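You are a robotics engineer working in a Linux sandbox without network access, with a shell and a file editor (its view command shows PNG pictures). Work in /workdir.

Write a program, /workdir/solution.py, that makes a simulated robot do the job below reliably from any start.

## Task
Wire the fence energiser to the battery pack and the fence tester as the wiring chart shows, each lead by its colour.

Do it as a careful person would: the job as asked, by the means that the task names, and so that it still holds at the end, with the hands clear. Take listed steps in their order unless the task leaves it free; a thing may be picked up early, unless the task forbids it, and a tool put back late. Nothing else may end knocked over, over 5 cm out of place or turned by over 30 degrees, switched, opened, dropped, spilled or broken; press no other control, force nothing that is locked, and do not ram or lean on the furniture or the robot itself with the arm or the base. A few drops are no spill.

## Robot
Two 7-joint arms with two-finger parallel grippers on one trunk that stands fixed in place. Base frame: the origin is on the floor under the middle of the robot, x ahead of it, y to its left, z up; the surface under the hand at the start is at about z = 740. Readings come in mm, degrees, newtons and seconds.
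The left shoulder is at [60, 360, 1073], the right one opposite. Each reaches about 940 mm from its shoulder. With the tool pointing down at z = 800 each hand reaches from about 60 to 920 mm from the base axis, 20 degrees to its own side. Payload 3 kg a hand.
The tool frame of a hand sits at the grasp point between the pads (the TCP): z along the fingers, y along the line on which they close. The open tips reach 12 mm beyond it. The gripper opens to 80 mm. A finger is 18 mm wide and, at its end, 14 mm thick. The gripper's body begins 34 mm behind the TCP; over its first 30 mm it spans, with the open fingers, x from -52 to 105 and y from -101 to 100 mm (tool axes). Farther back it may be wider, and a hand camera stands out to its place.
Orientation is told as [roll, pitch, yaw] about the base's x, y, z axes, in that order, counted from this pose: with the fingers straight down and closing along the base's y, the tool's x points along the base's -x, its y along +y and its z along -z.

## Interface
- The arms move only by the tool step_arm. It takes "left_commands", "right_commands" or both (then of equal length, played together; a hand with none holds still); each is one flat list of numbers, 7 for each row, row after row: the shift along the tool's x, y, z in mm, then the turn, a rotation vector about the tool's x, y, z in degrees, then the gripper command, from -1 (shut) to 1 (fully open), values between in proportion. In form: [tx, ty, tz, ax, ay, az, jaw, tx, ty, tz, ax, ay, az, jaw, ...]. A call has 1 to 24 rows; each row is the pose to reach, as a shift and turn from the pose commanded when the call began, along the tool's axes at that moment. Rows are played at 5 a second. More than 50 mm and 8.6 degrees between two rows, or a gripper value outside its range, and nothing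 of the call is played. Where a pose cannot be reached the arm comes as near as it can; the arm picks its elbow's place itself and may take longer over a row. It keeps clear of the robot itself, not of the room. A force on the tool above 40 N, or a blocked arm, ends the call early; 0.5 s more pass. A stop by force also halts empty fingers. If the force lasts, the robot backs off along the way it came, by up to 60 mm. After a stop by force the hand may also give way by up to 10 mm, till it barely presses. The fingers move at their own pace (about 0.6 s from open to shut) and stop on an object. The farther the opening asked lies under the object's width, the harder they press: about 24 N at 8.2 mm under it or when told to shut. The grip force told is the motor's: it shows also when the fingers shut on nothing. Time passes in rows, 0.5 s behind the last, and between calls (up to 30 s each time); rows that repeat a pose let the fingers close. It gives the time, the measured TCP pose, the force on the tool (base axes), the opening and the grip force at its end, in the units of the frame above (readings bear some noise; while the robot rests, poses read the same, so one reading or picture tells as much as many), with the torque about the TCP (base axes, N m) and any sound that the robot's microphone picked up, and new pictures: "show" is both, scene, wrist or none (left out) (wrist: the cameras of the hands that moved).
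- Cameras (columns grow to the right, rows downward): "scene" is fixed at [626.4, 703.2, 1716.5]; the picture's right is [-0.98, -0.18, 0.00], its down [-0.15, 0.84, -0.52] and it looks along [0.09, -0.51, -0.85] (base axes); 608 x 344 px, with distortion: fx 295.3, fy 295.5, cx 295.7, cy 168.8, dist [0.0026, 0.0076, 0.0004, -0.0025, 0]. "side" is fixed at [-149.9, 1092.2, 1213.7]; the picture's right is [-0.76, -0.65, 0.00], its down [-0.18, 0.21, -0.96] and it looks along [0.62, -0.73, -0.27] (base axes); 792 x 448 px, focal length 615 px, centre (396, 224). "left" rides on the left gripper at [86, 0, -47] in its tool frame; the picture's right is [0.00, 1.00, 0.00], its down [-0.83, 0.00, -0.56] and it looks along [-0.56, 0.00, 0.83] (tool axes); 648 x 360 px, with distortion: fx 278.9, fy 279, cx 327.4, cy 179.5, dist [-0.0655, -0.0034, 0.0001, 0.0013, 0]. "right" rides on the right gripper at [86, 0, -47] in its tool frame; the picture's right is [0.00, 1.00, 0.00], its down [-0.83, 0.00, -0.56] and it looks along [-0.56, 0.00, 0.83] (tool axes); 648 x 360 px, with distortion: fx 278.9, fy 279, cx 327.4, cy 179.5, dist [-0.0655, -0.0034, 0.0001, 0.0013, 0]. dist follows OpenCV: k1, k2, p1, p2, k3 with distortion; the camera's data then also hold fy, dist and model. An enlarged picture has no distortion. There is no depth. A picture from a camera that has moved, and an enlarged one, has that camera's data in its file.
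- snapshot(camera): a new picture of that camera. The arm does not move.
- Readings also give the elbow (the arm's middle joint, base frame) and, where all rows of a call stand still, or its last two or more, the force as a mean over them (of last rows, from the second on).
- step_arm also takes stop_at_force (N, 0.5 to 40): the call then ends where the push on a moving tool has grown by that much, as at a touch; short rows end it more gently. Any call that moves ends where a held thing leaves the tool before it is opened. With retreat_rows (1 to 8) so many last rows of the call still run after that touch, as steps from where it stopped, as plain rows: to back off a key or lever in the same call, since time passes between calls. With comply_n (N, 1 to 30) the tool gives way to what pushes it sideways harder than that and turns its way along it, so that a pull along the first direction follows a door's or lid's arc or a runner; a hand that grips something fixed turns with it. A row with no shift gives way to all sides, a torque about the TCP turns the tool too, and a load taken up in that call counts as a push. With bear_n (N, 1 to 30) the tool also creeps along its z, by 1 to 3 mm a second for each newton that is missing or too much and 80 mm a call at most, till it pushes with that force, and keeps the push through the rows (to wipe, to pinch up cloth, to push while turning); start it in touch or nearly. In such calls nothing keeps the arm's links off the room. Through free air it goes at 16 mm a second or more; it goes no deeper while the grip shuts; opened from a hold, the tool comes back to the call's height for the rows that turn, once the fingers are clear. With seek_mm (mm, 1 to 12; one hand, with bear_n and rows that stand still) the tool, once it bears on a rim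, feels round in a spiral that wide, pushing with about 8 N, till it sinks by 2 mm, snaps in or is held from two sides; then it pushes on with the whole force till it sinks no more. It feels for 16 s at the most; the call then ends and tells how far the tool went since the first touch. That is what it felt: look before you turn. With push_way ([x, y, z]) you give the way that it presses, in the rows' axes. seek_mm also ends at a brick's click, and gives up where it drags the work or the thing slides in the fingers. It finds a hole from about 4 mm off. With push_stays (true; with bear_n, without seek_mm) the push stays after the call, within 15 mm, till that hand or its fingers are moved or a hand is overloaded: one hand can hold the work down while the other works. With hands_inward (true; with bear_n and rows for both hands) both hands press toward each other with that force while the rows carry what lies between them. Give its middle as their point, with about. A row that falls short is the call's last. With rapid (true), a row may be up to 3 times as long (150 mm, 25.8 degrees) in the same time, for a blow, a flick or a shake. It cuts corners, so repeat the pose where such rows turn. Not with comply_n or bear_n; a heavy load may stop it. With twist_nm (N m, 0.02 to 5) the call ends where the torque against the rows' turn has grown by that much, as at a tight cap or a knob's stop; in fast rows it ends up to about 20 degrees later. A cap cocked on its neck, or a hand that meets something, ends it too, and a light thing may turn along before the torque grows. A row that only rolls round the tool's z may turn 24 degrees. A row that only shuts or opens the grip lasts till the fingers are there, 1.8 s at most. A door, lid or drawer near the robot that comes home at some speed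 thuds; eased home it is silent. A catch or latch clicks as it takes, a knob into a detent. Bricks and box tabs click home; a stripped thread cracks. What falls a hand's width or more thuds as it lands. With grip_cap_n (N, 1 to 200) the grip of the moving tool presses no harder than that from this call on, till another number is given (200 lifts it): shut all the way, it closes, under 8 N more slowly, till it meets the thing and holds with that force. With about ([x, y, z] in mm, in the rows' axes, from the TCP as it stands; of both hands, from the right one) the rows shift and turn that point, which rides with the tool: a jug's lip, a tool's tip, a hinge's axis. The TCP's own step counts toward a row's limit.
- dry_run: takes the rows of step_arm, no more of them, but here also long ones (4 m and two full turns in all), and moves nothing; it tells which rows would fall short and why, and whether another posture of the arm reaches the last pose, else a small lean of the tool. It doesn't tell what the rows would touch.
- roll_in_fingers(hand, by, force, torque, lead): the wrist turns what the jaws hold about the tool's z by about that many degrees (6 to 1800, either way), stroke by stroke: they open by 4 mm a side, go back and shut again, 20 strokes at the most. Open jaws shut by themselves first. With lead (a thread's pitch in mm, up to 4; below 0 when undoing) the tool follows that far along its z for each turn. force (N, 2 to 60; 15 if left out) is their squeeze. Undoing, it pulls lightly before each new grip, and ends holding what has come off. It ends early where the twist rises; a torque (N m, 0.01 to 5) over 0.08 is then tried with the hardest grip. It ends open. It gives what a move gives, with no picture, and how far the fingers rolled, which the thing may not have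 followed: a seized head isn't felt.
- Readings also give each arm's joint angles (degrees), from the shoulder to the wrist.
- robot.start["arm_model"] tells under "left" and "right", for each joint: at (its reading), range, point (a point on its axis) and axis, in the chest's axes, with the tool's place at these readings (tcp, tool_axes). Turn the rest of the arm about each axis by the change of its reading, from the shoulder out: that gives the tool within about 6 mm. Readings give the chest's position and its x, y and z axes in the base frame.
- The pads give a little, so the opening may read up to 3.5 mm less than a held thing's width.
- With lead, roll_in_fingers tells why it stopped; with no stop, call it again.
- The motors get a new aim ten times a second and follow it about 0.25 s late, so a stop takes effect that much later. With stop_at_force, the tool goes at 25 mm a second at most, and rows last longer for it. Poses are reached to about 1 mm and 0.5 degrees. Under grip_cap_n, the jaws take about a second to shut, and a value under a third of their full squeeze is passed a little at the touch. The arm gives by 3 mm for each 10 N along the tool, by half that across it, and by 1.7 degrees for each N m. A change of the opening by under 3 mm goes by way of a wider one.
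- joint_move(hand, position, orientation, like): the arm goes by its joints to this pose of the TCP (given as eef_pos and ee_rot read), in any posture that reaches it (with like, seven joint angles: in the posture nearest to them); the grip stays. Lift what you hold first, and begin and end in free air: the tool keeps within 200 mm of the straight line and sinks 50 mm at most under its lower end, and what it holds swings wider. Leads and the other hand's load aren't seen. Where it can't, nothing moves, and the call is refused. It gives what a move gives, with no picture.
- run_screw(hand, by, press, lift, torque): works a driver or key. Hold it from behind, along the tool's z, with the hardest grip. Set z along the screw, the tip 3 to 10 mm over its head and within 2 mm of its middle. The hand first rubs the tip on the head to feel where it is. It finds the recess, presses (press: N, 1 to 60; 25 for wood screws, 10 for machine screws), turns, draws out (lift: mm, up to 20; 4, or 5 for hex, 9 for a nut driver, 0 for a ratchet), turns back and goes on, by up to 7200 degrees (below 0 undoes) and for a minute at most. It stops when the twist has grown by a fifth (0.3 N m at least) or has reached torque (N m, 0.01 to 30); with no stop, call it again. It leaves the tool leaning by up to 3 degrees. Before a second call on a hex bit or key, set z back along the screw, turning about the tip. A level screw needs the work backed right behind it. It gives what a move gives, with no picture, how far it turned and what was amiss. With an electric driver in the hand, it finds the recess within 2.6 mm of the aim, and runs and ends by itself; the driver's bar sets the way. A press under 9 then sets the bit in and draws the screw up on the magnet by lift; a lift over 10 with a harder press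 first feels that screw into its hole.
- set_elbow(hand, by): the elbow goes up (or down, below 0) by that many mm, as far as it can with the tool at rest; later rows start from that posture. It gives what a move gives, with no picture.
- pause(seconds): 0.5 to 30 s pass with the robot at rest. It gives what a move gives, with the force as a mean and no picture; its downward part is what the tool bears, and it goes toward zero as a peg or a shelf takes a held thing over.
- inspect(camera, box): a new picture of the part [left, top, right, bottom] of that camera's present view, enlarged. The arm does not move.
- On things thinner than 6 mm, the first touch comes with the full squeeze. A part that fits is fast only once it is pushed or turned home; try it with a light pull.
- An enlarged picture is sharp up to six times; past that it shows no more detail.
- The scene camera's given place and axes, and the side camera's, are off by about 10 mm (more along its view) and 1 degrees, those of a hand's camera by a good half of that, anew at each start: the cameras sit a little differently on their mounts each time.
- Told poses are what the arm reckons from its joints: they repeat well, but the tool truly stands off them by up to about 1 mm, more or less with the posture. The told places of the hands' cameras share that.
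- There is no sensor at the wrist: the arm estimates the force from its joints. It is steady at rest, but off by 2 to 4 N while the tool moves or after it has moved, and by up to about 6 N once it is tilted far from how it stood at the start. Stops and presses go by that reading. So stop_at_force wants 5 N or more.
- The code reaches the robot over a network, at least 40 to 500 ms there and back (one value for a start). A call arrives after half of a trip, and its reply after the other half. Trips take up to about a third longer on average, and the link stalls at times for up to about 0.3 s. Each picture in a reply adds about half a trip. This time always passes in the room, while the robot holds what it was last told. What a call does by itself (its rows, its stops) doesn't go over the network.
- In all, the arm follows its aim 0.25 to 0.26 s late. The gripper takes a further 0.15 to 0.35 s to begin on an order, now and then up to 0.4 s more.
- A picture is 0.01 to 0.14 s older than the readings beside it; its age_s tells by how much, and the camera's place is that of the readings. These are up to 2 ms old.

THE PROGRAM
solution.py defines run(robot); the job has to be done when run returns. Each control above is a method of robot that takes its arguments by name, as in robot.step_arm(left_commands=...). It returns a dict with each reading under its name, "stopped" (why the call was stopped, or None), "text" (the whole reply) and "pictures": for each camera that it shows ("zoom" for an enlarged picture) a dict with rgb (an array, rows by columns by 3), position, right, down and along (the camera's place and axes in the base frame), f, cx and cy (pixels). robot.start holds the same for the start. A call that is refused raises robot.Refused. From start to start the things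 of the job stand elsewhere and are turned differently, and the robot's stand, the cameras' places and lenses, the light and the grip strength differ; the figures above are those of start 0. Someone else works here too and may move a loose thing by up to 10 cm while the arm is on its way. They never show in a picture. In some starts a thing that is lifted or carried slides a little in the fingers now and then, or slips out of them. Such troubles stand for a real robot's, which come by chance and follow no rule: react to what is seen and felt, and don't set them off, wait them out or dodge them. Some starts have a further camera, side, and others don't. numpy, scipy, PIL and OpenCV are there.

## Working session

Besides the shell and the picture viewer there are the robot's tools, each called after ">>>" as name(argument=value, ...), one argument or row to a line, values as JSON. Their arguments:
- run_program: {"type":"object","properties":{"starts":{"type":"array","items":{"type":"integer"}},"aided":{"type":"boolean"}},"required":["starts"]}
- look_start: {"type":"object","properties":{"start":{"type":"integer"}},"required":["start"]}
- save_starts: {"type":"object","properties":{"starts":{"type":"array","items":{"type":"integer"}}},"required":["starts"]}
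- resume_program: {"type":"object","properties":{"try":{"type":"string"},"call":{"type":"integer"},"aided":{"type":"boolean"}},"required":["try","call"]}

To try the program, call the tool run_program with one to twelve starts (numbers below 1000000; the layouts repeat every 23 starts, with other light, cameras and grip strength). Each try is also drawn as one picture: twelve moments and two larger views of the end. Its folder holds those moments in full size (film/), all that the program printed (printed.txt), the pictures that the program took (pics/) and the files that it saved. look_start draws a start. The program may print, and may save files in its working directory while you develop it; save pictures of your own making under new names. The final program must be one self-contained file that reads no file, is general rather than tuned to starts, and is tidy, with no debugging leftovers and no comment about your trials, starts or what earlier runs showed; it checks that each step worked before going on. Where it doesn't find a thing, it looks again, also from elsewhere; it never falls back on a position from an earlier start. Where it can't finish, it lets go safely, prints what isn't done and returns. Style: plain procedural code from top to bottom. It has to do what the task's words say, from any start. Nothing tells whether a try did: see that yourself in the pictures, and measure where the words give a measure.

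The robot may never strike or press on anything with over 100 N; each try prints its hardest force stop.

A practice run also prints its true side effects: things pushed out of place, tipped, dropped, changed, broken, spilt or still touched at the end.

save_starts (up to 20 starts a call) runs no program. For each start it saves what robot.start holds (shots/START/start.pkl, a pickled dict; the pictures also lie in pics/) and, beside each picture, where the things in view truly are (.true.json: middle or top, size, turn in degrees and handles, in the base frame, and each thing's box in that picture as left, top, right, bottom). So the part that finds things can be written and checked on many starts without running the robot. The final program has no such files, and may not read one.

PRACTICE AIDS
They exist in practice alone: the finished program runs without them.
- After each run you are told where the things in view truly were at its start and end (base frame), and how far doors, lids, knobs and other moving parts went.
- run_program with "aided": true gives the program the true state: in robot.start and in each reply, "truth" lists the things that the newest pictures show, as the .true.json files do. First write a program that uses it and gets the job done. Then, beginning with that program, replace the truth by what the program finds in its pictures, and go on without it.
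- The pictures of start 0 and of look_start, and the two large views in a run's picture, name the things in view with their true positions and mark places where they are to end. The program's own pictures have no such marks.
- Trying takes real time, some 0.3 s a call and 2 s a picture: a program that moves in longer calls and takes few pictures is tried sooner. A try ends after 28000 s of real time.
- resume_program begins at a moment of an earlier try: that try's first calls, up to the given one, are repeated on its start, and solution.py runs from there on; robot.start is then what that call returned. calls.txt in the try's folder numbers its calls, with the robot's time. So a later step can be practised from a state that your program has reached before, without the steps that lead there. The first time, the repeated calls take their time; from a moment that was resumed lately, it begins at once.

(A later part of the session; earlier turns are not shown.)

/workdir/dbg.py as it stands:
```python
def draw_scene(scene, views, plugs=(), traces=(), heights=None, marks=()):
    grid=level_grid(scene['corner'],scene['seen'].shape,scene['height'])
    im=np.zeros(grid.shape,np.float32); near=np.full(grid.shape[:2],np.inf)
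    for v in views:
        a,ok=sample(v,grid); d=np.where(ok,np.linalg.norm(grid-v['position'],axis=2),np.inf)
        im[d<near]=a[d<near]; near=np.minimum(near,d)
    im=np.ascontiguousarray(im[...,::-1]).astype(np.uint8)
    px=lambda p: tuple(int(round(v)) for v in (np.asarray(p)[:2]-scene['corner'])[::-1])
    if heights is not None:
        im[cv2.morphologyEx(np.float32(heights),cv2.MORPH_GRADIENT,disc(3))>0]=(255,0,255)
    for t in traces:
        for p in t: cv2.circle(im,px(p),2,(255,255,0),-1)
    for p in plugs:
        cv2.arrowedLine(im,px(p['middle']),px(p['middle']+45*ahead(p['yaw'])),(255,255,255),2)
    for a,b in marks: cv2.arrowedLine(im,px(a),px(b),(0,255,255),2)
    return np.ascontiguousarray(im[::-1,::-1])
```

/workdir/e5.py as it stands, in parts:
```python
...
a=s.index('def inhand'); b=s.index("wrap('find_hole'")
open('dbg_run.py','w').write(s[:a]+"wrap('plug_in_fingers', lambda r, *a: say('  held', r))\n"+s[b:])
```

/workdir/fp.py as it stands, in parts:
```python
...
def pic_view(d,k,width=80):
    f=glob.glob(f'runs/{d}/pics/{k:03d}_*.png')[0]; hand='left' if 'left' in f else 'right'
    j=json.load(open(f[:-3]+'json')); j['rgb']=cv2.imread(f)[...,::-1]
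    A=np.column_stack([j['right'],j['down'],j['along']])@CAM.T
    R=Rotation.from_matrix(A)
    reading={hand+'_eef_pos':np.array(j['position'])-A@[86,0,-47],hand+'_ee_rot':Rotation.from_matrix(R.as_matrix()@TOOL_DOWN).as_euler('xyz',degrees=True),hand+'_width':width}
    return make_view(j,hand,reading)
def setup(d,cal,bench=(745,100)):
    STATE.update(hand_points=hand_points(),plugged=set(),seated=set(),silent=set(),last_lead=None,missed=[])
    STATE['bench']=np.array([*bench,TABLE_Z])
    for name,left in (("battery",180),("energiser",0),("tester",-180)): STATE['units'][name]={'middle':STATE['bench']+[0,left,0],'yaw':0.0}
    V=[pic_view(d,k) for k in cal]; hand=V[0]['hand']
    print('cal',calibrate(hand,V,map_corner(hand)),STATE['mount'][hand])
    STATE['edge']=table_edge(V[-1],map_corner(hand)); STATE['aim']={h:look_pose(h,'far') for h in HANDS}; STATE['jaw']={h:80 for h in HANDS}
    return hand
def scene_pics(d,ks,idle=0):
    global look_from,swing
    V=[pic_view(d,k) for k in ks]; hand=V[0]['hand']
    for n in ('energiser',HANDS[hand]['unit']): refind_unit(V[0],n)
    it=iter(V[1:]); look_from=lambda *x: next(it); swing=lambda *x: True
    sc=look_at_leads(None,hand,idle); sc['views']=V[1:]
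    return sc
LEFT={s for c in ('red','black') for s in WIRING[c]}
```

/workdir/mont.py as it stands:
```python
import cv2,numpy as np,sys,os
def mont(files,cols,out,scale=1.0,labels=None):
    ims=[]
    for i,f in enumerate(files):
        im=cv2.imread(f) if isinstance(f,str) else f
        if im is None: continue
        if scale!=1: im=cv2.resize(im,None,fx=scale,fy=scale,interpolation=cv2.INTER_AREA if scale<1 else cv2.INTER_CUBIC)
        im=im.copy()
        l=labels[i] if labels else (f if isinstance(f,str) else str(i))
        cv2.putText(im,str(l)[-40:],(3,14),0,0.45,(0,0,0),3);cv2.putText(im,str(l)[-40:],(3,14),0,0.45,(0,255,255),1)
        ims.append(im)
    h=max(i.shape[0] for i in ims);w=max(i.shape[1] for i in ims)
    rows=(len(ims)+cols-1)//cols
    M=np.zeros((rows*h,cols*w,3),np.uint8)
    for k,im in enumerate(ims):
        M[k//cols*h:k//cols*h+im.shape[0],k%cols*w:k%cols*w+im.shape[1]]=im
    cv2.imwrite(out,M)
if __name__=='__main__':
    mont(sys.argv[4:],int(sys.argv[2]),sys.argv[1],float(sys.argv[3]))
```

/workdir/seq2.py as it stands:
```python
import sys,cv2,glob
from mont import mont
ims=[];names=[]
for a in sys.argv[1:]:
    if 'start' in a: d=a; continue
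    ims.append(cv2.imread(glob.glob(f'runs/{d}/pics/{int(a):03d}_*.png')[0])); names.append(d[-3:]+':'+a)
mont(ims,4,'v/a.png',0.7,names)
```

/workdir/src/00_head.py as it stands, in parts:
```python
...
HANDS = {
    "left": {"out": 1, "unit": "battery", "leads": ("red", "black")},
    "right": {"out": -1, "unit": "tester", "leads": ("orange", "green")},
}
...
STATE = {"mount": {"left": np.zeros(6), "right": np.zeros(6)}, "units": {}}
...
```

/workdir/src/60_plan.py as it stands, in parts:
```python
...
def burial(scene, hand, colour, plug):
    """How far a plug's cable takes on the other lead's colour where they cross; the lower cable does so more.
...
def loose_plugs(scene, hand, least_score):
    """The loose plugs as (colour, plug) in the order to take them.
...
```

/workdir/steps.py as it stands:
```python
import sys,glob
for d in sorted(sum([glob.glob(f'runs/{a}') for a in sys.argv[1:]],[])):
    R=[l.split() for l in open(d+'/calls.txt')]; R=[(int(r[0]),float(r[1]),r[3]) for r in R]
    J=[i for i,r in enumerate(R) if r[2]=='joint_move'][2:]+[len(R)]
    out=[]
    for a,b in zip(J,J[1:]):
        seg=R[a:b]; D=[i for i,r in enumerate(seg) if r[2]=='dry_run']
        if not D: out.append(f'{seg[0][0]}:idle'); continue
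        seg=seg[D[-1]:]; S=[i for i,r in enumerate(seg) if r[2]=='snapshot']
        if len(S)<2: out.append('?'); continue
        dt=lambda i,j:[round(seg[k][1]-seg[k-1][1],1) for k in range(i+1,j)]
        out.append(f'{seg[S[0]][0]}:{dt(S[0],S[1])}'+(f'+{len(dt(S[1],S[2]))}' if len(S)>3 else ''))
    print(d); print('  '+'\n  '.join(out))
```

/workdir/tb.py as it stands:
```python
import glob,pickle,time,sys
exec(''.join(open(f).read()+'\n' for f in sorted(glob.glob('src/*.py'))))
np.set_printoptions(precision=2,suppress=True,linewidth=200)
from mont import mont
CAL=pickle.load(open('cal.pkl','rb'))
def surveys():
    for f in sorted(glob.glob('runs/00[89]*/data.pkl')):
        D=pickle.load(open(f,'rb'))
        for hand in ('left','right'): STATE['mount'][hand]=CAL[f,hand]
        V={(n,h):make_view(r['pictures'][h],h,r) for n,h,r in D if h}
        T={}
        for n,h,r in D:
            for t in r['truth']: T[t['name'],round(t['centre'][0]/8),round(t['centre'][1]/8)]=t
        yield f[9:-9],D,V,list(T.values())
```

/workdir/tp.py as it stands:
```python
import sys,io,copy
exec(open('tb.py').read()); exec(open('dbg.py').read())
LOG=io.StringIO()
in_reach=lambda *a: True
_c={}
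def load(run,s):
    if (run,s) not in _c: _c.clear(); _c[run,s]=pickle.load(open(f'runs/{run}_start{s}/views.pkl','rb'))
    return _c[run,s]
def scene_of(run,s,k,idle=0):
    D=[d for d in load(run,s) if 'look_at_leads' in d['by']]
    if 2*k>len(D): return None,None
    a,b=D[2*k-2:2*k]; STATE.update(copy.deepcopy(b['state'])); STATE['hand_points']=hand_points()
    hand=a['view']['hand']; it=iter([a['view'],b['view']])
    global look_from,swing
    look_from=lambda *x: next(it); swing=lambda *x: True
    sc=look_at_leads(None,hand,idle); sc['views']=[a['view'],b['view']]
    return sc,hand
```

>>> run_program(
  starts=[115000,115001,115002,115003,115004,115005,115006,115007,115008,115009,115010,115011],
)

```text
start 115000: the program ran to its end; ended at 711 s after 314 calls; force stops 0; side effects: none; picture: runs/056_start115000/film.png
truly, at the start (base frame, mm): red lead middle [761.0, 380.0, 743.0]; red plug middle [866.0, 436.0, 746.0], turned -70.0 degrees; red plug middle [889.0, 372.0, 746.0], turned -70.0 degrees; black lead middle [601.0, 591.0, 743.0]; black plug middle [716.0, 546.0, 746.0], turned -127.0 degrees; black plug middle [675.0, 491.0, 746.0], turned -127.0 degrees; green lead middle [752.0, -232.0, 744.0]; green plug middle [865.0, -185.0, 746.0], turned -81.0 degrees; green plug middle [876.0, -252.0, 746.0], turned -81.0 degrees; orange lead middle [657.0, -276.0, 743.0]; orange plug middle [762.0, -210.0, 746.0], turned -74.0 degrees; orange plug middle [781.0, -275.0, 746.0], turned -74.0 degrees; battery pack middle [795.0, 280.0, 811.0], turned -90.0 degrees; fence energiser middle [795.0, 100.0, 800.0], turned -90.0 degrees; fence tester middle [795.0, -80.0, 795.0], turned -90.0 degrees
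truly, at the end (base frame, mm): red lead middle [618.0, 247.0, 759.0]; red plug middle [732.0, 306.0, 780.0], turned -90.0 degrees; red plug middle [733.0, 175.0, 780.0], turned -90.0 degrees; black lead middle [617.0, 187.0, 760.0]; black plug middle [732.0, 254.0, 780.0], turned -90.0 degrees; black plug middle [733.0, 126.0, 780.0], turned -90.0 degrees; green lead middle [622.0, -11.0, 759.0]; green plug middle [733.0, 74.0, 780.0], turned -90.0 degrees; green plug middle [733.0, -106.0, 780.0], turned -90.0 degrees; orange lead middle [617.0, -10.0, 760.0]; orange plug middle [733.0, 25.0, 780.0], turned -90.0 degrees; orange plug middle [733.0, -54.0, 780.0], turned -90.0 degrees; label middle [788.0, 695.0, 815.0], turned -90.0 degrees; battery pack middle [795.0, 280.0, 811.0], turned -90.0 degrees; fence tester middle [796.0, -80.0, 795.0], turned -90.0 degrees; follower middle [755.0, -500.0, 760.0], turned -90.0 degrees

start 115001: the program ran to its end; ended at 602 s after 264 calls; force stops 0; side effects: none; picture: runs/056_start115001/film.png
truly, at the start (base frame, mm): red lead middle [644.0, 449.0, 743.0]; red plug middle [762.0, 488.0, 746.0], turned -87.0 degrees; red plug middle [765.0, 420.0, 746.0], turned -87.0 degrees; black lead middle [737.0, 633.0, 743.0]; black plug middle [856.0, 596.0, 746.0], turned -123.0 degrees; black plug middle [818.0, 539.0, 746.0], turned -123.0 degrees; green lead middle [575.0, -31.0, 742.0]; green plug middle [697.0, -18.0, 746.0], turned -100.0 degrees; green plug middle [686.0, -84.0, 746.0], turned -100.0 degrees; orange lead middle [580.0, -196.0, 742.0]; orange plug middle [701.0, -171.0, 746.0], turned -94.0 degrees; orange plug middle [696.0, -238.0, 746.0], turned -94.0 degrees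; battery pack middle [795.0, 330.0, 811.0], turned -90.0 degrees; fence tester middle [795.0, -30.0, 795.0], turned -90.0 degrees; fence energiser middle [795.0, 150.0, 800.0], turned -90.0 degrees
truly, at the end (base frame, mm): red lead middle [618.0, 288.0, 759.0]; red plug middle [732.0, 356.0, 780.0], turned -90.0 degrees; red plug middle [733.0, 225.0, 780.0], turned -90.0 degrees; black lead middle [617.0, 239.0, 760.0]; black plug middle [732.0, 304.0, 780.0], turned -90.0 degrees; black plug middle [733.0, 176.0, 780.0], turned -90.0 degrees; green lead middle [622.0, 35.0, 760.0]; green plug middle [733.0, 124.0, 780.0], turned -90.0 degrees; green plug middle [733.0, -56.0, 780.0], turned -90.0 degrees; orange lead middle [616.0, 42.0, 761.0]; orange plug middle [733.0, 75.0, 780.0], turned -90.0 degrees; orange plug middle [733.0, -4.0, 780.0], turned -90.0 degrees; label middle [788.0, 745.0, 815.0], turned -90.0 degrees; battery pack middle [795.0, 330.0, 811.0], turned -90.0 degrees; fence tester middle [796.0, -30.0, 795.0], turned -90.0 degrees; follower middle [755.0, -450.0, 760.0], turned -90.0 degrees

start 115002: the program ran to its end; ended at 660 s after 275 calls; force stops 0; side effects: none; picture: runs/056_start115002/film.png
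truly, at the start (base frame, mm): red lead middle [728.0, 384.0, 743.0]; red plug middle [832.0, 448.0, 746.0], turned -71.0 degrees; red plug middle [853.0, 384.0, 746.0], turned -71.0 degrees; black lead middle [763.0, 524.0, 743.0]; black plug middle [866.0, 592.0, 746.0], turned -73.0 degrees; black plug middle [886.0, 527.0, 746.0], turned -73.0 degrees; green lead middle [588.0, -226.0, 743.0]; green plug middle [708.0, -196.0, 746.0], turned -92.0 degrees; green plug middle [705.0, -263.0, 747.0], turned -92.0 degrees; orange lead middle [693.0, -284.0, 743.0]; orange plug middle [787.0, -204.0, 746.0], turned -66.0 degrees; orange plug middle [815.0, -266.0, 746.0], turned -66.0 degrees; fence tester middle [781.0, -86.0, 795.0], turned -88.0 degrees; fence energiser middle [795.0, 100.0, 800.0], turned -90.0 degrees; battery pack middle [791.0, 287.0, 811.0], turned -87.0 degrees
truly, at the end (base frame, mm): red lead middle [615.0, 238.0, 759.0]; red plug middle [727.0, 310.0, 780.0], turned -87.0 degrees; red plug middle [733.0, 175.0, 780.0], turned -90.0 degrees; black lead middle [616.0, 187.0, 760.0]; black plug middle [730.0, 258.0, 780.0], turned -87.0 degrees; black plug middle [733.0, 126.0, 780.0], turned -90.0 degrees; green lead middle [618.0, -15.0, 759.0]; green plug middle [733.0, 74.0, 780.0], turned -90.0 degrees; green plug middle [721.0, -114.0, 780.0], turned -88.0 degrees; orange lead middle [610.0, -10.0, 759.0]; orange plug middle [733.0, 25.0, 780.0], turned -90.0 degrees; orange plug middle [719.0, -63.0, 780.0], turned -87.0 degrees; fence tester middle [783.0, -86.0, 795.0], turned -88.0 degrees; battery pack middle [791.0, 287.0, 811.0], turned -87.0 degrees; label middle [788.0, 695.0, 815.0], turned -90.0 degrees; follower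 middle [755.0, -500.0, 760.0], turned -90.0 degrees

start 115003: the program ran to its end; ended at 531 s after 229 calls; force stops 0; side effects: none; picture: runs/056_start115003/film.png
truly, at the start (base frame, mm): red lead middle [635.0, 371.0, 743.0]; red plug middle [739.0, 439.0, 746.0], turned -73.0 degrees; red plug middle [759.0, 374.0, 746.0], turned -73.0 degrees; black lead middle [587.0, 561.0, 742.0]; black plug middle [710.0, 547.0, 746.0], turned -112.0 degrees; black plug middle [684.0, 485.0, 746.0], turned -112.0 degrees; green lead middle [576.0, -27.0, 742.0]; green plug middle [691.0, -72.0, 746.0], turned -127.0 degrees; green plug middle [650.0, -126.0, 746.0], turned -127.0 degrees; orange lead middle [632.0, -354.0, 743.0]; orange plug middle [728.0, -277.0, 746.0], turned -67.0 degrees; orange plug middle [754.0, -340.0, 746.0], turned -67.0 degrees; battery pack middle [795.0, 280.0, 811.0], turned -90.0 degrees; fence tester middle [795.0, -80.0, 795.0], turned -90.0 degrees; fence energiser middle [795.0, 100.0, 800.0], turned -90.0 degrees; label middle [788.0, 695.0, 815.0], turned -90.0 degrees
truly, at the end (base frame, mm): red lead middle [618.0, 238.0, 759.0]; red plug middle [732.0, 305.0, 780.0], turned -90.0 degrees; red plug middle [733.0, 175.0, 780.0], turned -90.0 degrees; black lead middle [617.0, 189.0, 760.0]; black plug middle [733.0, 253.0, 780.0], turned -90.0 degrees; black plug middle [733.0, 126.0, 780.0], turned -90.0 degrees; green lead middle [622.0, -15.0, 759.0]; green plug middle [733.0, 74.0, 780.0], turned -90.0 degrees; green plug middle [733.0, -106.0, 780.0], turned -90.0 degrees; orange lead middle [616.0, -9.0, 760.0]; orange plug middle [733.0, 25.0, 780.0], turned -90.0 degrees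; orange plug middle [733.0, -54.0, 780.0], turned -91.0 degrees; label middle [788.0, 695.0, 815.0], turned -90.0 degrees; battery pack middle [796.0, 280.0, 811.0], turned -90.0 degrees; fence tester middle [796.0, -80.0, 795.0], turned -90.0 degrees; follower middle [755.0, -500.0, 760.0], turned -90.0 degrees

start 115004: the program ran to its end; ended at 780 s after 333 calls; force stops 0; side effects: none; picture: runs/056_start115004/film.png
truly, at the start (base frame, mm): red lead middle [810.0, 469.0, 743.0]; red plug middle [925.0, 428.0, 746.0], turned -126.0 degrees; red plug middle [887.0, 371.0, 746.0], turned -127.0 degrees; black lead middle [745.0, 483.0, 745.0]; black plug middle [869.0, 491.0, 747.0], turned -100.0 degrees; black plug middle [854.0, 425.0, 747.0], turned -102.0 degrees; green lead middle [800.0, -209.0, 745.0]; green plug middle [917.0, -188.0, 746.0], turned -101.0 degrees; green plug middle [918.0, -257.0, 746.0], turned -98.0 degrees; orange lead middle [728.0, -193.0, 743.0]; orange plug middle [851.0, -209.0, 746.0], turned -109.0 degrees; orange plug middle [824.0, -268.0, 746.0], turned -110.0 degrees; battery pack middle [777.0, 285.0, 811.0], turned -84.0 degrees; fence tester middle [795.0, -80.0, 795.0], turned -90.0 degrees; fence energiser middle [795.0, 100.0, 800.0], turned -90.0 degrees
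truly, at the end (base frame, mm): red lead middle [609.0, 224.0, 759.0]; red plug middle [711.0, 304.0, 780.0], turned -84.0 degrees; red plug middle [733.0, 175.0, 780.0], turned -90.0 degrees; black lead middle [611.0, 178.0, 758.0]; black plug middle [717.0, 252.0, 780.0], turned -84.0 degrees; black plug middle [733.0, 126.0, 780.0], turned -90.0 degrees; green lead middle [622.0, -16.0, 760.0]; green plug middle [733.0, 74.0, 780.0], turned -90.0 degrees; green plug middle [733.0, -106.0, 780.0], turned -90.0 degrees; orange lead middle [617.0, -8.0, 760.0]; orange plug middle [733.0, 25.0, 780.0], turned -90.0 degrees; orange plug middle [733.0, -54.0, 780.0], turned -90.0 degrees; battery pack middle [777.0, 285.0, 811.0], turned -84.0 degrees; label middle [788.0, 695.0, 815.0], turned -90.0 degrees; fence tester middle [796.0, -80.0, 795.0], turned -90.0 degrees; follower middle [755.0, -500.0, 760.0], turned -90.0 degrees

start 115005: the program ran to its end; ended at 554 s after 249 calls; force stops 0; side effects: none; picture: runs/056_start115005/film.png
truly, at the start (base frame, mm): red lead middle [793.0, 427.0, 743.0]; red plug middle [908.0, 473.0, 746.0], turned -84.0 degrees; red plug middle [915.0, 406.0, 746.0], turned -84.0 degrees; black lead middle [639.0, 552.0, 743.0]; black plug middle [762.0, 564.0, 746.0], turned -101.0 degrees; black plug middle [749.0, 497.0, 746.0], turned -101.0 degrees; green lead middle [600.0, -282.0, 744.0]; green plug middle [685.0, -189.0, 746.0], turned -55.0 degrees; green plug middle [714.0, -244.0, 747.0], turned -60.0 degrees; orange lead middle [687.0, -323.0, 743.0]; orange plug middle [798.0, -268.0, 746.0], turned -80.0 degrees; orange plug middle [810.0, -335.0, 746.0], turned -79.0 degrees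; fence tester middle [795.0, -80.0, 795.0], turned -90.0 degrees; fence energiser middle [795.0, 100.0, 800.0], turned -90.0 degrees; battery pack middle [793.0, 282.0, 811.0], turned -91.0 degrees; wiring chart middle [1020.0, 9.0, 873.0], turned -94.0 degrees
truly, at the end (base frame, mm): red lead middle [618.0, 237.0, 759.0]; red plug middle [731.0, 308.0, 780.0], turned -91.0 degrees; red plug middle [733.0, 175.0, 780.0], turned -90.0 degrees; black lead middle [617.0, 192.0, 760.0]; black plug middle [730.0, 257.0, 780.0], turned -91.0 degrees; black plug middle [733.0, 126.0, 780.0], turned -90.0 degrees; green lead middle [622.0, -14.0, 759.0]; green plug middle [733.0, 74.0, 780.0], turned -90.0 degrees; green plug middle [733.0, -106.0, 780.0], turned -90.0 degrees; orange lead middle [616.0, -12.0, 760.0]; orange plug middle [733.0, 25.0, 780.0], turned -90.0 degrees; orange plug middle [733.0, -54.0, 780.0], turned -90.0 degrees; label middle [788.0, 695.0, 815.0], turned -90.0 degrees; battery pack middle [794.0, 282.0, 811.0], turned -91.0 degrees; fence tester middle [796.0, -80.0, 795.0], turned -90.0 degrees; follower middle [755.0, -500.0, 760.0], turned -90.0 degrees

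start 115006: the program ran to its end; ended at 709 s after 309 calls; force stops 0; side effects: none; picture: runs/056_start115006/film.png
truly, at the start (base frame, mm): red lead middle [786.0, 407.0, 743.0]; red plug middle [892.0, 471.0, 746.0], turned -75.0 degrees; red plug middle [910.0, 406.0, 746.0], turned -75.0 degrees; black lead middle [656.0, 459.0, 743.0]; black plug middle [775.0, 492.0, 746.0], turned -90.0 degrees; black plug middle [775.0, 424.0, 747.0], turned -90.0 degrees; green lead middle [785.0, -210.0, 743.0]; green plug middle [908.0, -201.0, 746.0], turned -102.0 degrees; green plug middle [894.0, -268.0, 746.0], turned -102.0 degrees; orange lead middle [625.0, -345.0, 743.0]; orange plug middle [737.0, -293.0, 746.0], turned -81.0 degrees; orange plug middle [748.0, -360.0, 746.0], turned -81.0 degrees; battery pack middle [780.0, 281.0, 811.0], turned -91.0 degrees; fence tester middle [795.0, -80.0, 795.0], turned -90.0 degrees
truly, at the end (base frame, mm): red lead middle [611.0, 232.0, 760.0]; red plug middle [717.0, 307.0, 780.0], turned -90.0 degrees; red plug middle [733.0, 175.0, 780.0], turned -90.0 degrees; black lead middle [611.0, 183.0, 758.0]; black plug middle [717.0, 256.0, 780.0], turned -91.0 degrees; black plug middle [733.0, 126.0, 780.0], turned -90.0 degrees; green lead middle [622.0, -13.0, 759.0]; green plug middle [733.0, 74.0, 780.0], turned -90.0 degrees; green plug middle [733.0, -106.0, 780.0], turned -90.0 degrees; orange lead middle [617.0, -8.0, 760.0]; orange plug middle [733.0, 25.0, 780.0], turned -90.0 degrees; orange plug middle [733.0, -54.0, 780.0], turned -90.0 degrees; battery pack middle [780.0, 281.0, 811.0], turned -91.0 degrees; label middle [788.0, 695.0, 815.0], turned -90.0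 degrees; fence tester middle [796.0, -80.0, 795.0], turned -90.0 degrees; follower middle [755.0, -500.0, 760.0], turned -90.0 degrees

start 115007: the program ran to its end; ended at 860 s after 367 calls; force stops 0; side effects: none; picture: runs/056_start115007/film.png
truly, at the start (base frame, mm): red lead middle [596.0, 438.0, 743.0]; red plug middle [719.0, 452.0, 746.0], turned -99.0 degrees; red plug middle [708.0, 385.0, 746.0], turned -99.0 degrees; black lead middle [700.0, 462.0, 744.0]; black plug middle [821.0, 484.0, 746.0], turned -94.0 degrees; black plug middle [816.0, 416.0, 746.0], turned -94.0 degrees; green lead middle [657.0, -191.0, 743.0]; green plug middle [779.0, -175.0, 746.0], turned -99.0 degrees; green plug middle [769.0, -243.0, 746.0], turned -99.0 degrees; orange lead middle [811.0, -350.0, 743.0]; orange plug middle [916.0, -284.0, 746.0], turned -74.0 degrees; orange plug middle [934.0, -349.0, 746.0], turned -74.0 degrees; fence tester middle [776.0, -86.0, 795.0], turned -94.0 degrees; battery pack middle [790.0, 284.0, 811.0], turned -89.0 degrees; fence energiser middle [795.0, 100.0, 800.0], turned -90.0 degrees
truly, at the end (base frame, mm): red lead middle [615.0, 236.0, 759.0]; red plug middle [727.0, 309.0, 779.0], turned -89.0 degrees; red plug middle [733.0, 175.0, 780.0], turned -90.0 degrees; black lead middle [618.0, 176.0, 757.0]; black plug middle [728.0, 257.0, 780.0], turned -89.0 degrees; black plug middle [733.0, 126.0, 780.0], turned -90.0 degrees; green lead middle [618.0, -8.0, 759.0]; green plug middle [733.0, 74.0, 780.0], turned -90.0 degrees; green plug middle [726.0, -105.0, 780.0], turned -95.0 degrees; orange lead middle [615.0, -9.0, 760.0]; orange plug middle [733.0, 25.0, 780.0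], turned -90.0 degrees; orange plug middle [730.0, -54.0, 780.0], turned -93.0 degrees; label middle [788.0, 695.0, 815.0], turned -90.0 degrees; fence tester middle [791.0, -84.0, 795.0], turned -95.0 degrees; battery pack middle [791.0, 284.0, 811.0], turned -89.0 degrees; follower middle [755.0, -500.0, 760.0], turned -90.0 degrees

start 115008: the program ran to its end; ended at 1257 s after 516 calls; force stops 0; side effects: none; picture: runs/056_start115008/film.png
truly, at the start (base frame, mm): red lead middle [633.0, 397.0, 743.0]; red plug middle [746.0, 448.0, 746.0], turned -82.0 degrees; red plug middle [755.0, 380.0, 746.0], turned -82.0 degrees; black lead middle [795.0, 498.0, 743.0]; black plug middle [894.0, 561.0, 746.0], turned -65.0 degrees; black plug middle [923.0, 500.0, 746.0], turned -65.0 degrees; green lead middle [757.0, -172.0, 746.0]; green plug middle [887.0, -175.0, 746.0], turned -126.0 degrees; green plug middle [847.0, -230.0, 746.0], turned -126.0 degrees; orange lead middle [602.0, -261.0, 743.0]; orange plug middle [711.0, -204.0, 746.0], turned -78.0 degrees; orange plug middle [725.0, -270.0, 746.0], turned -78.0 degrees; battery pack middle [776.0, 288.0, 811.0], turned -88.0 degrees; fence energiser middle [789.0, 104.0, 800.0], turned -88.0 degrees; fence tester middle [789.0, -79.0, 795.0], turned -90.0 degrees
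truly, at the end (base frame, mm): red lead middle [608.0, 239.0, 758.0]; red plug middle [712.0, 312.0, 780.0], turned -88.0 degrees; red plug middle [733.0, 180.0, 780.0], turned -90.0 degrees; black lead middle [609.0, 198.0, 758.0]; black plug middle [713.0, 260.0, 780.0], turned -89.0 degrees; black plug middle [733.0, 131.0, 780.0], turned -90.0 degrees; green lead middle [633.0, -20.0, 764.0]; green plug middle [733.0, 78.0, 780.0], turned -90.0 degrees; green plug middle [730.0, -103.0, 780.0], turned -93.0 degrees; orange lead middle [625.0, -14.0, 763.0]; orange plug middle [732.0, -51.0, 780.0], turned -93.0 degrees; orange plug middle [733.0, 30.0, 780.0], turned -90.0 degrees; battery pack middle [776.0, 288.0, 811.0], turned -88.0 degrees; label middle [788.0, 695.0, 815.0], turned -90.0 degrees; fence tester middle [794.0, -79.0, 795.0], turned -92.0 degrees; follower middle [755.0, -500.0, 760.0], turned -90.0 degrees

start 115009: the program ran to its end; ended at 722 s after 286 calls; force stops 0; side effects: none; picture: runs/056_start115009/film.png
truly, at the start (base frame, mm): red lead middle [636.0, 401.0, 744.0]; red plug middle [751.0, 448.0, 747.0], turned -81.0 degrees; red plug middle [757.0, 381.0, 746.0], turned -84.0 degrees; black lead middle [745.0, 450.0, 743.0]; black plug middle [856.0, 503.0, 746.0], turned -80.0 degrees; black plug middle [868.0, 436.0, 746.0], turned -81.0 degrees; green lead middle [784.0, -225.0, 743.0]; green plug middle [892.0, -163.0, 746.0], turned -76.0 degrees; green plug middle [908.0, -229.0, 746.0], turned -76.0 degrees; orange lead middle [715.0, -388.0, 743.0]; orange plug middle [791.0, -290.0, 746.0], turned -54.0 degrees; orange plug middle [831.0, -345.0, 746.0], turned -54.0 degrees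; fence tester middle [795.0, -80.0, 795.0], turned -90.0 degrees; battery pack middle [795.0, 280.0, 811.0], turned -90.0 degrees; fence energiser middle [795.0, 100.0, 800.0], turned -90.0 degrees
truly, at the end (base frame, mm): red lead middle [618.0, 238.0, 759.0]; red plug middle [732.0, 305.0, 780.0], turned -90.0 degrees; red plug middle [733.0, 175.0, 780.0], turned -90.0 degrees; black lead middle [618.0, 186.0, 760.0]; black plug middle [733.0, 253.0, 780.0], turned -90.0 degrees; black plug middle [733.0, 126.0, 780.0], turned -90.0 degrees; green lead middle [622.0, -14.0, 759.0]; green plug middle [733.0, 74.0, 780.0], turned -90.0 degrees; green plug middle [733.0, -106.0, 780.0], turned -90.0 degrees; orange lead middle [616.0, -12.0, 760.0]; orange plug middle [733.0, 25.0, 780.0], turned -90.0 degrees; orange plug middle [733.0, -54.0, 780.0], turned -90.0 degrees; label middle [788.0, 695.0, 815.0], turned -90.0 degrees; battery pack middle [795.0, 279.0, 811.0], turned -90.0 degrees; fence tester middle [796.0, -80.0, 795.0], turned -90.0 degrees; follower middle [755.0, -500.0, 760.0], turned -90.0 degrees

start 115010: the program ran to its end; ended at 716 s after 306 calls; force stops 0; side effects: none; picture: runs/056_start115010/film.png
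truly, at the start (base frame, mm): red lead middle [756.0, 447.0, 746.0]; red plug middle [885.0, 458.0, 746.0], turned -116.0 degrees; red plug middle [855.0, 397.0, 746.0], turned -116.0 degrees; black lead middle [586.0, 420.0, 742.0]; black plug middle [694.0, 481.0, 746.0], turned -77.0 degrees; black plug middle [710.0, 415.0, 746.0], turned -77.0 degrees; green lead middle [632.0, -215.0, 743.0]; green plug middle [748.0, -171.0, 746.0], turned -85.0 degrees; green plug middle [754.0, -238.0, 746.0], turned -85.0 degrees; orange lead middle [772.0, -356.0, 743.0]; orange plug middle [846.0, -257.0, 746.0], turned -53.0 degrees; orange plug middle [887.0, -311.0, 746.0], turned -53.0 degrees; fence tester middle [795.0, -80.0, 795.0], turned -90.0 degrees; fence energiser middle [795.0, 100.0, 800.0], turned -90.0 degrees; battery pack middle [791.0, 281.0, 811.0], turned -89.0 degrees
truly, at the end (base frame, mm): red lead middle [620.0, 215.0, 760.0]; red plug middle [727.0, 305.0, 780.0], turned -88.0 degrees; red plug middle [733.0, 175.0, 780.0], turned -90.0 degrees; black lead middle [616.0, 181.0, 760.0]; black plug middle [729.0, 253.0, 780.0], turned -88.0 degrees; black plug middle [733.0, 125.0, 780.0], turned -90.0 degrees; green lead middle [622.0, -14.0, 759.0]; green plug middle [733.0, 73.0, 780.0], turned -90.0 degrees; green plug middle [733.0, -106.0, 780.0], turned -90.0 degrees; orange lead middle [616.0, -15.0, 760.0]; orange plug middle [733.0, 24.0, 780.0], turned -90.0 degrees; orange plug middle [733.0, -54.0, 780.0], turned -90.0 degrees; label middle [788.0, 695.0, 815.0], turned -90.0 degrees; battery pack middle [791.0, 281.0, 811.0], turned -88.0 degrees; fence tester middle [796.0, -80.0, 795.0], turned -90.0 degrees; follower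 middle [755.0, -500.0, 760.0], turned -90.0 degrees

start 115011: the program ran to its end; ended at 609 s after 277 calls; force stops 0; side effects: none; picture: runs/056_start115011/film.png
truly, at the start (base frame, mm): red lead middle [777.0, 394.0, 743.0]; red plug middle [882.0, 461.0, 746.0], turned -73.0 degrees; red plug middle [901.0, 396.0, 746.0], turned -73.0 degrees; black lead middle [596.0, 561.0, 743.0]; black plug middle [718.0, 542.0, 746.0], turned -115.0 degrees; black plug middle [689.0, 480.0, 746.0], turned -115.0 degrees; green lead middle [631.0, -212.0, 743.0]; green plug middle [751.0, -180.0, 746.0], turned -91.0 degrees; green plug middle [750.0, -248.0, 746.0], turned -91.0 degrees; orange lead middle [728.0, -322.0, 743.0]; orange plug middle [839.0, -269.0, 746.0], turned -80.0 degrees; orange plug middle [851.0, -336.0, 746.0], turned -80.0 degrees; fence tester middle [795.0, -80.0, 795.0], turned -90.0 degrees; battery pack middle [795.0, 280.0, 811.0], turned -90.0 degrees; fence energiser middle [795.0, 100.0, 800.0], turned -90.0 degrees
truly, at the end (base frame, mm): red lead middle [617.0, 238.0, 759.0]; red plug middle [732.0, 306.0, 780.0], turned -90.0 degrees; red plug middle [732.0, 175.0, 780.0], turned -90.0 degrees; black lead middle [617.0, 188.0, 759.0]; black plug middle [732.0, 254.0, 780.0], turned -90.0 degrees; black plug middle [733.0, 126.0, 780.0], turned -90.0 degrees; green lead middle [622.0, -15.0, 759.0]; green plug middle [733.0, 74.0, 780.0], turned -90.0 degrees; green plug middle [733.0, -106.0, 780.0], turned -90.0 degrees; orange lead middle [616.0, -14.0, 760.0]; orange plug middle [733.0, 25.0, 780.0], turned -90.0 degrees; orange plug middle [733.0, -54.0, 780.0], turned -90.0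 degrees; label middle [788.0, 695.0, 815.0], turned -90.0 degrees; battery pack middle [795.0, 280.0, 811.0], turned -90.0 degrees; fence tester middle [796.0, -80.0, 795.0], turned -90.0 degrees; follower middle [755.0, -500.0, 760.0], turned -90.0 degrees
```

```bash
cd /workdir && cat runs/056_*/printed.txt | head -5; python steps.py 056_start115008 | tr '\n' ' '; echo; ls runs/056_start115008/pics | grep right.png | cut -c1-3 | tr '\n' ' '
```

```text
runs/056_start115008   29:[3.9, 1.8, 5.1, 1.5, 1.6, 1.6, 5.7, 1.0]   47:[3.9, 1.9, 4.4, 2.2]+7   69:[3.9, 1.9, 4.4, 2.2]+7   91:[3.9, 1.8, 11.5, 2.4, 1.4, 1.8, 1.7, 5.4]   109:[3.9, 1.3, 1.8, 5.6, 2.0, 2.3]+7   133:[4.0, 1.8, 5.6, 1.6, 2.3]+7   159:[4.0, 2.0, 5.8, 1.0, 2.2]+7   182:[3.9, 1.8, 5.9, 1.5, 1.8, 1.6, 3.3]   199:[3.9, 1.2, 1.8, 6.7, 1.5, 1.6, 1.6, 2.8]   217:[4.0, 1.8, 5.7, 1.4, 1.8, 1.7, 2.7]   234:[3.9, 1.9, 3.6, 2.2]+54   297:idle   310:[3.9, 2.2, 1.6, 4.0]   324:[3.9, 1.9, 1.3, 1.3, 1.6, 1.6, 2.8]   335:idle   348:[4.0, 1.8, 6.2, 1.4, 1.9, 1.6, 4.2]   365:[3.9, 1.8, 5.9, 1.5, 1.6, 1.6, 3.2]   382:[3.9, 1.8, 1.7, 1.6, 3.7]   397:[3.9, 1.8, 5.1, 1.5, 1.8, 1.6, 4.8]   414:[4.0, 1.9, 5.6, 2.6, 2.2]+8   438:[3.9, 1.8, 8.4, 1.4, 1.9, 1.6, 4.0]   455:[3.9, 1.8, 5.8, 1.4, 6.2, 1.7, 2.6]   472:[3.9, 1.9, 5.6, 1.0, 2.2]+7   495:[4.0, 1.6, 5.6, 3.6, 2.2]+7 
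000 016 019 021 024 185 187 190 195 201 210 212 215 220 229 231 234 238 248 250 253 258 266 269 272 276 281 340 342 345 347 349 352 357 362 364 367 371 380 382 385 387 389 392 397 405 407 410 415 423 425 428 432 439 441 444 448 457 459 462 466 472 482 484 487 491 499 502 505 509 517 519 522 527 533 541 543 546 550 557 565 571 
```

```bash
cd /workdir && python seq2.py 056_start115008 187 212 231 250 269 281 342 382 425 459 484 565
```

```text
(no output)
```

View /workdir/v/a.png

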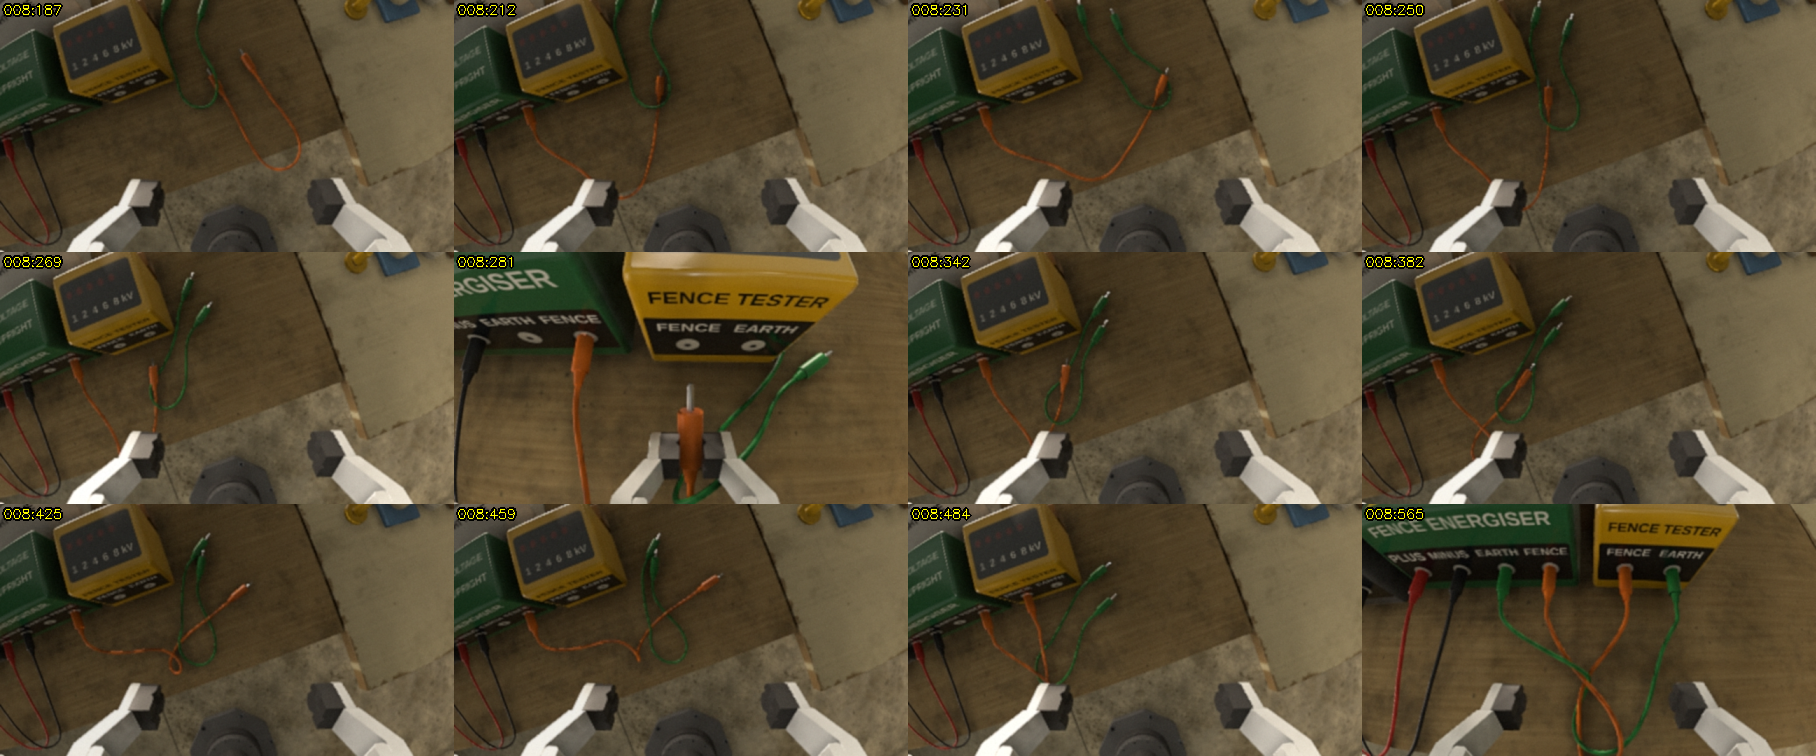

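```bash
cd /workdir && cat fp.py t30.py t32.py t33.py | cut -c1-220; ls runs/056_start115008/pics | grep -c png; ls -d runs/*_start* | awk -F'start' '$2%23==8' | tr '\n' ' '
```

```text
exec(open('tp.py').read())
import json,glob
CAM=np.array([[0,1,0],[-0.829,0,-0.559],[-0.559,0,0.829]]).T
def pic_view(d,k,width=80):
    f=glob.glob(f'runs/{d}/pics/{k:03d}_*.png')[0]; hand='left' if 'left' in f else 'right'
    j=json.load(open(f[:-3]+'json')); j['rgb']=cv2.imread(f)[...,::-1]
    A=np.column_stack([j['right'],j['down'],j['along']])@CAM.T
    R=Rotation.from_matrix(A)
    reading={hand+'_eef_pos':np.array(j['position'])-A@[86,0,-47],hand+'_ee_rot':Rotation.from_matrix(R.as_matrix()@TOOL_DOWN).as_euler('xyz',degrees=True),hand+'_width':width}
    return make_view(j,hand,reading)
def setup(d,cal,bench=(745,100)):
    STATE.update(hand_points=hand_points(),plugged=set(),seated=set(),silent=set(),last_lead=None,missed=[])
    STATE['bench']=np.array([*bench,TABLE_Z])
    for name,left in (("battery",180),("energiser",0),("tester",-180)): STATE['units'][name]={'middle':STATE['bench']+[0,left,0],'yaw':0.0}
    V=[pic_view(d,k) for k in cal]; hand=V[0]['hand']
    print('cal',calibrate(hand,V,map_corner(hand)),STATE['mount'][hand])
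    STATE['edge']=table_edge(V[-1],map_corner(hand)); STATE['aim']={h:look_pose(h,'far') for h in HANDS}; STATE['jaw']={h:80 for h in HANDS}
    return hand
def scene_pics(d,ks,idle=0):
    global look_from,swing
    V=[pic_view(d,k) for k in ks]; hand=V[0]['hand']
    for n in ('energiser',HANDS[hand]['unit']): refind_unit(V[0],n)
    it=iter(V[1:]); look_from=lambda *x: next(it); swing=lambda *x: True
    sc=look_at_leads(None,hand,idle); sc['views']=V[1:]
    return sc
LEFT={s for c in ('red','black') for s in WIRING[c]}
exec(open('fp.py').read())
def show(sc,hand,n=6,which=(0,)):
    P=loose_plugs(sc,hand,0.6-0.035*sc['idle']); print([(c,p['middle'][:2].round(),p['yaw'],round(float(p['score']),2)) for c,p in P],STATE['edge'])
    for w in which:
        if len(P)<=w: break
        c,p=P[w]
        print('grips',[g.round() for g in plug_grips(sc,hand,p)][:1],fingers_fit(sc, hand, c, grip_pose(p, 0, 0)[:3], p["yaw"], 10))
        print('  ',[(st,pt[:2].round().tolist(),len(g),bool(f)) for st,pt,g,f in pinches(sc,hand,c,p,trace_cable(sc,c,p))])
        S=sorted(shifts(sc,hand,c,p),key=lambda s:s[0])
        for s in S[:n]:
            moved=s[3]
            ok=any(hand_clear(sc, [grip_pose(moved, np.clip(-moved["yaw"], -12, 12), tilt)]) for tilt in GRIP_TILTS)
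            g=[x for x in s[1] if hand_clear(sc,([x]+[shifted(x,pl) for pl in s[2]])[::-1])]
            print('   ',round(s[0]),ok,len(g),s[1][0].round(),s[2][-1].round(),s[3]['middle'].round(),round(s[3]['yaw']))
    return P
exec(open('t30.py').read())
d='031_start715'; hand=setup(d,(4,6,9,12),(745,100))
ims=[]
for ks,pl in (((27,30,33),set()),((139,141,145),set(WIRING['red']))):
    STATE['plugged']=pl
    sc=scene_pics(d,ks,0); P=show(sc,hand,2); print('side',sc['side'])
    for v in sc['views']:
        red, green, blue = cv2.split(np.log(cv2.GaussianBlur(v["rgb"].astype(np.float32), (0, 0), 0.7) + 8))
        image = np.dstack([red - green, green - blue, green])
        woody = (v["open"] > 0) & (np.abs(image[..., :2] - WOOD_TINT[:2]) < [0.13, 0.25]).all(2)
        print(woody.mean(),np.median(image[woody],0),np.median(image.reshape(-1,3),0))
    print({c:[(p['middle'][:2].round(),round(float(p['score']),2)) for p in find_plugs(sc,c,0.2)] for c in ('red','black')})
    ims.append(draw_scene(sc,sc['views'],[p for c,p in P],[],sc['heights'],[]))
    ims.append(np.uint8(255*np.dstack([sc['leads']['black'],0.4*sc['bare'],sc['leads']['red']])))
mont(ims,4,'v/a.png',0.55,['a']*4)
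exec(open('fp.py').read())
import os
def raw(v):
    red, green, blue = cv2.split(np.log(cv2.GaussianBlur(v["rgb"].astype(np.float32), (0, 0), 0.7) + 8))
    return np.dstack([red - green, green - blue, green])
R=[]
for dd in sorted(glob.glob('runs/01[4-9]_*')+glob.glob('runs/02[0-5]_*')+glob.glob('runs/03*')):
    d=dd[5:]
    for hand in HANDS:
        ks=[int(os.path.basename(f)[:3]) for f in sorted(glob.glob(f'{dd}/pics/*_{hand}.png'))]
        if len(ks)<5 or ks[0]!=0: continue
        V=[pic_view(d,k) for k in ks[:5]]
        out=HANDS[hand]['out']; bench=V[1]['tool'][0]-[-65,out*380,200]
        grid=level_grid(bench[:2]+[-160,out*280-100],(100,200),TABLE_Z)
        row=[]
        w=np.median(sample(V[4],grid,raw(V[4]))[0].reshape(-1,3),0)
        for v in V:
            im=raw(v); f=im[v['open']==0]; f=f[f[:,2]-f[:,1]>np.percentile(f[:,2]-f[:,1],85)]
            woody = (v["open"] > 0) & (np.abs(im[..., :2] - WOOD_TINT[:2]) < [0.13, 0.25]).all(2)
            row.append([np.median(f,0),np.median(im[woody],0)])
        R.append((d,hand,w,np.array(row)))
pickle.dump(R,open('dev/wood.pkl','wb'))
W=np.array([r[2] for r in R]); A=np.array([r[3] for r in R])
q=[0,2,16,50,84,98,100]
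print(len(R)); print('wood',np.percentile(W,q,axis=0).T)
for i,n in enumerate('start turned far sockets near'.split()):
    print(n,'wood-finger\n',np.percentile(W-A[:,i,0],q,axis=0).T[:2]); print('  wood-est\n',np.percentile(W-A[:,i,1],q,axis=0).T[:2])
119
runs/009_start31 runs/012_start123 runs/013_start123 runs/014_start215 runs/016_start261 runs/017_start284 runs/020_start330 runs/022_start468 runs/031_start721 runs/032_start721 runs/039_start1043 runs/039_start1112 runs/046_start46008 runs/056_start115008 
```

```bash
cd /workdir && cat tp.py | head -20; cat > t40.py <<'E'
exec(open('t30.py').read())
import os,sys,io,contextlib
def first_scene(d,hand):
    ks=[int(os.path.basename(f)[:3]) for f in sorted(glob.glob(f'runs/{d}/pics/*_{hand}.png'))]
    v=pic_view(d,ks[1]); out=HANDS[hand]['out']; bench=v['tool'][0]-[-65,out*380,200]
    STATE['mount'][hand]=np.zeros(6)
    with contextlib.redirect_stdout(io.StringIO()): setup(d,ks[1:5],bench[:2])
    STATE['plugged']=set(LEFT) if hand=='right' else set()
    return scene_pics(d,ks[5:8],0)
if __name__=='__main__' and len(sys.argv)>1:
  ims=[]
  for d in sys.argv[2:]:
    hand=sys.argv[1]; sc=first_scene(d,hand)
    P=loose_plugs(sc,hand,0.6)
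    print(d,[(c,p['middle'][:2].round().tolist(),round(float(p['score']),2),round(float(burial(sc,hand,c,p)),2)) for c,p in P])
    im=draw_scene(sc,sc['views'],[],[],None,[]); H_,W_=im.shape[:2]
    r,c=H_-int(715-sc['corner'][0]),W_-int(-205-sc['corner'][1]); ims.append(cv2.resize(im[r-60:r+60,c-60:c+60],None,fx=3,fy=3,interpolation=cv2.INTER_CUBIC))
  cv2.imwrite('v/a.png',np.hstack(ims))
E
python t40.py right 056_start115008 046_start46008 039_start1112 039_start1043 031_start721
```

```text
import sys,io,copy
exec(open('tb.py').read()); exec(open('dbg.py').read())
LOG=io.StringIO()
in_reach=lambda *a: True
_c={}
def load(run,s):
    if (run,s) not in _c: _c.clear(); _c[run,s]=pickle.load(open(f'runs/{run}_start{s}/views.pkl','rb'))
    return _c[run,s]
def scene_of(run,s,k,idle=0):
    D=[d for d in load(run,s) if 'look_at_leads' in d['by']]
    if 2*k>len(D): return None,None
    a,b=D[2*k-2:2*k]; STATE.update(copy.deepcopy(b['state'])); STATE['hand_points']=hand_points()
    hand=a['view']['hand']; it=iter([a['view'],b['view']])
    global look_from,swing
    look_from=lambda *x: next(it); swing=lambda *x: True
    sc=look_at_leads(None,hand,idle); sc['views']=[a['view'],b['view']]
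    return sc,hand
056_start115008 [('orange', [720.0, -271.0], 0.8, 0.0), ('green', [884.0, -173.0], 0.86, 0.62), ('green', [845.0, -228.0], 0.85, 0.62)]
046_start46008 [('green', [885.0, -175.0], 0.88, 0.38), ('green', [846.0, -230.0], 0.88, 0.37), ('orange', [721.0, -272.0], 0.83, 0.0)]
039_start1112 [('green', [883.0, -173.0], 0.86, 0.38), ('green', [844.0, -229.0], 0.87, 0.37), ('orange', [719.0, -271.0], 0.8, -0.0)]
039_start1043 [('green', [884.0, -173.0], 0.86, 0.44), ('green', [846.0, -228.0], 0.83, 0.5), ('orange', [721.0, -270.0], 0.8, -0.0)]
031_start721 [('green', [884.0, -173.0], 0.85, 0.38), ('green', [846.0, -228.0], 0.86, 0.5), ('orange', [722.0, -270.0], 0.86, -0.0)]
```

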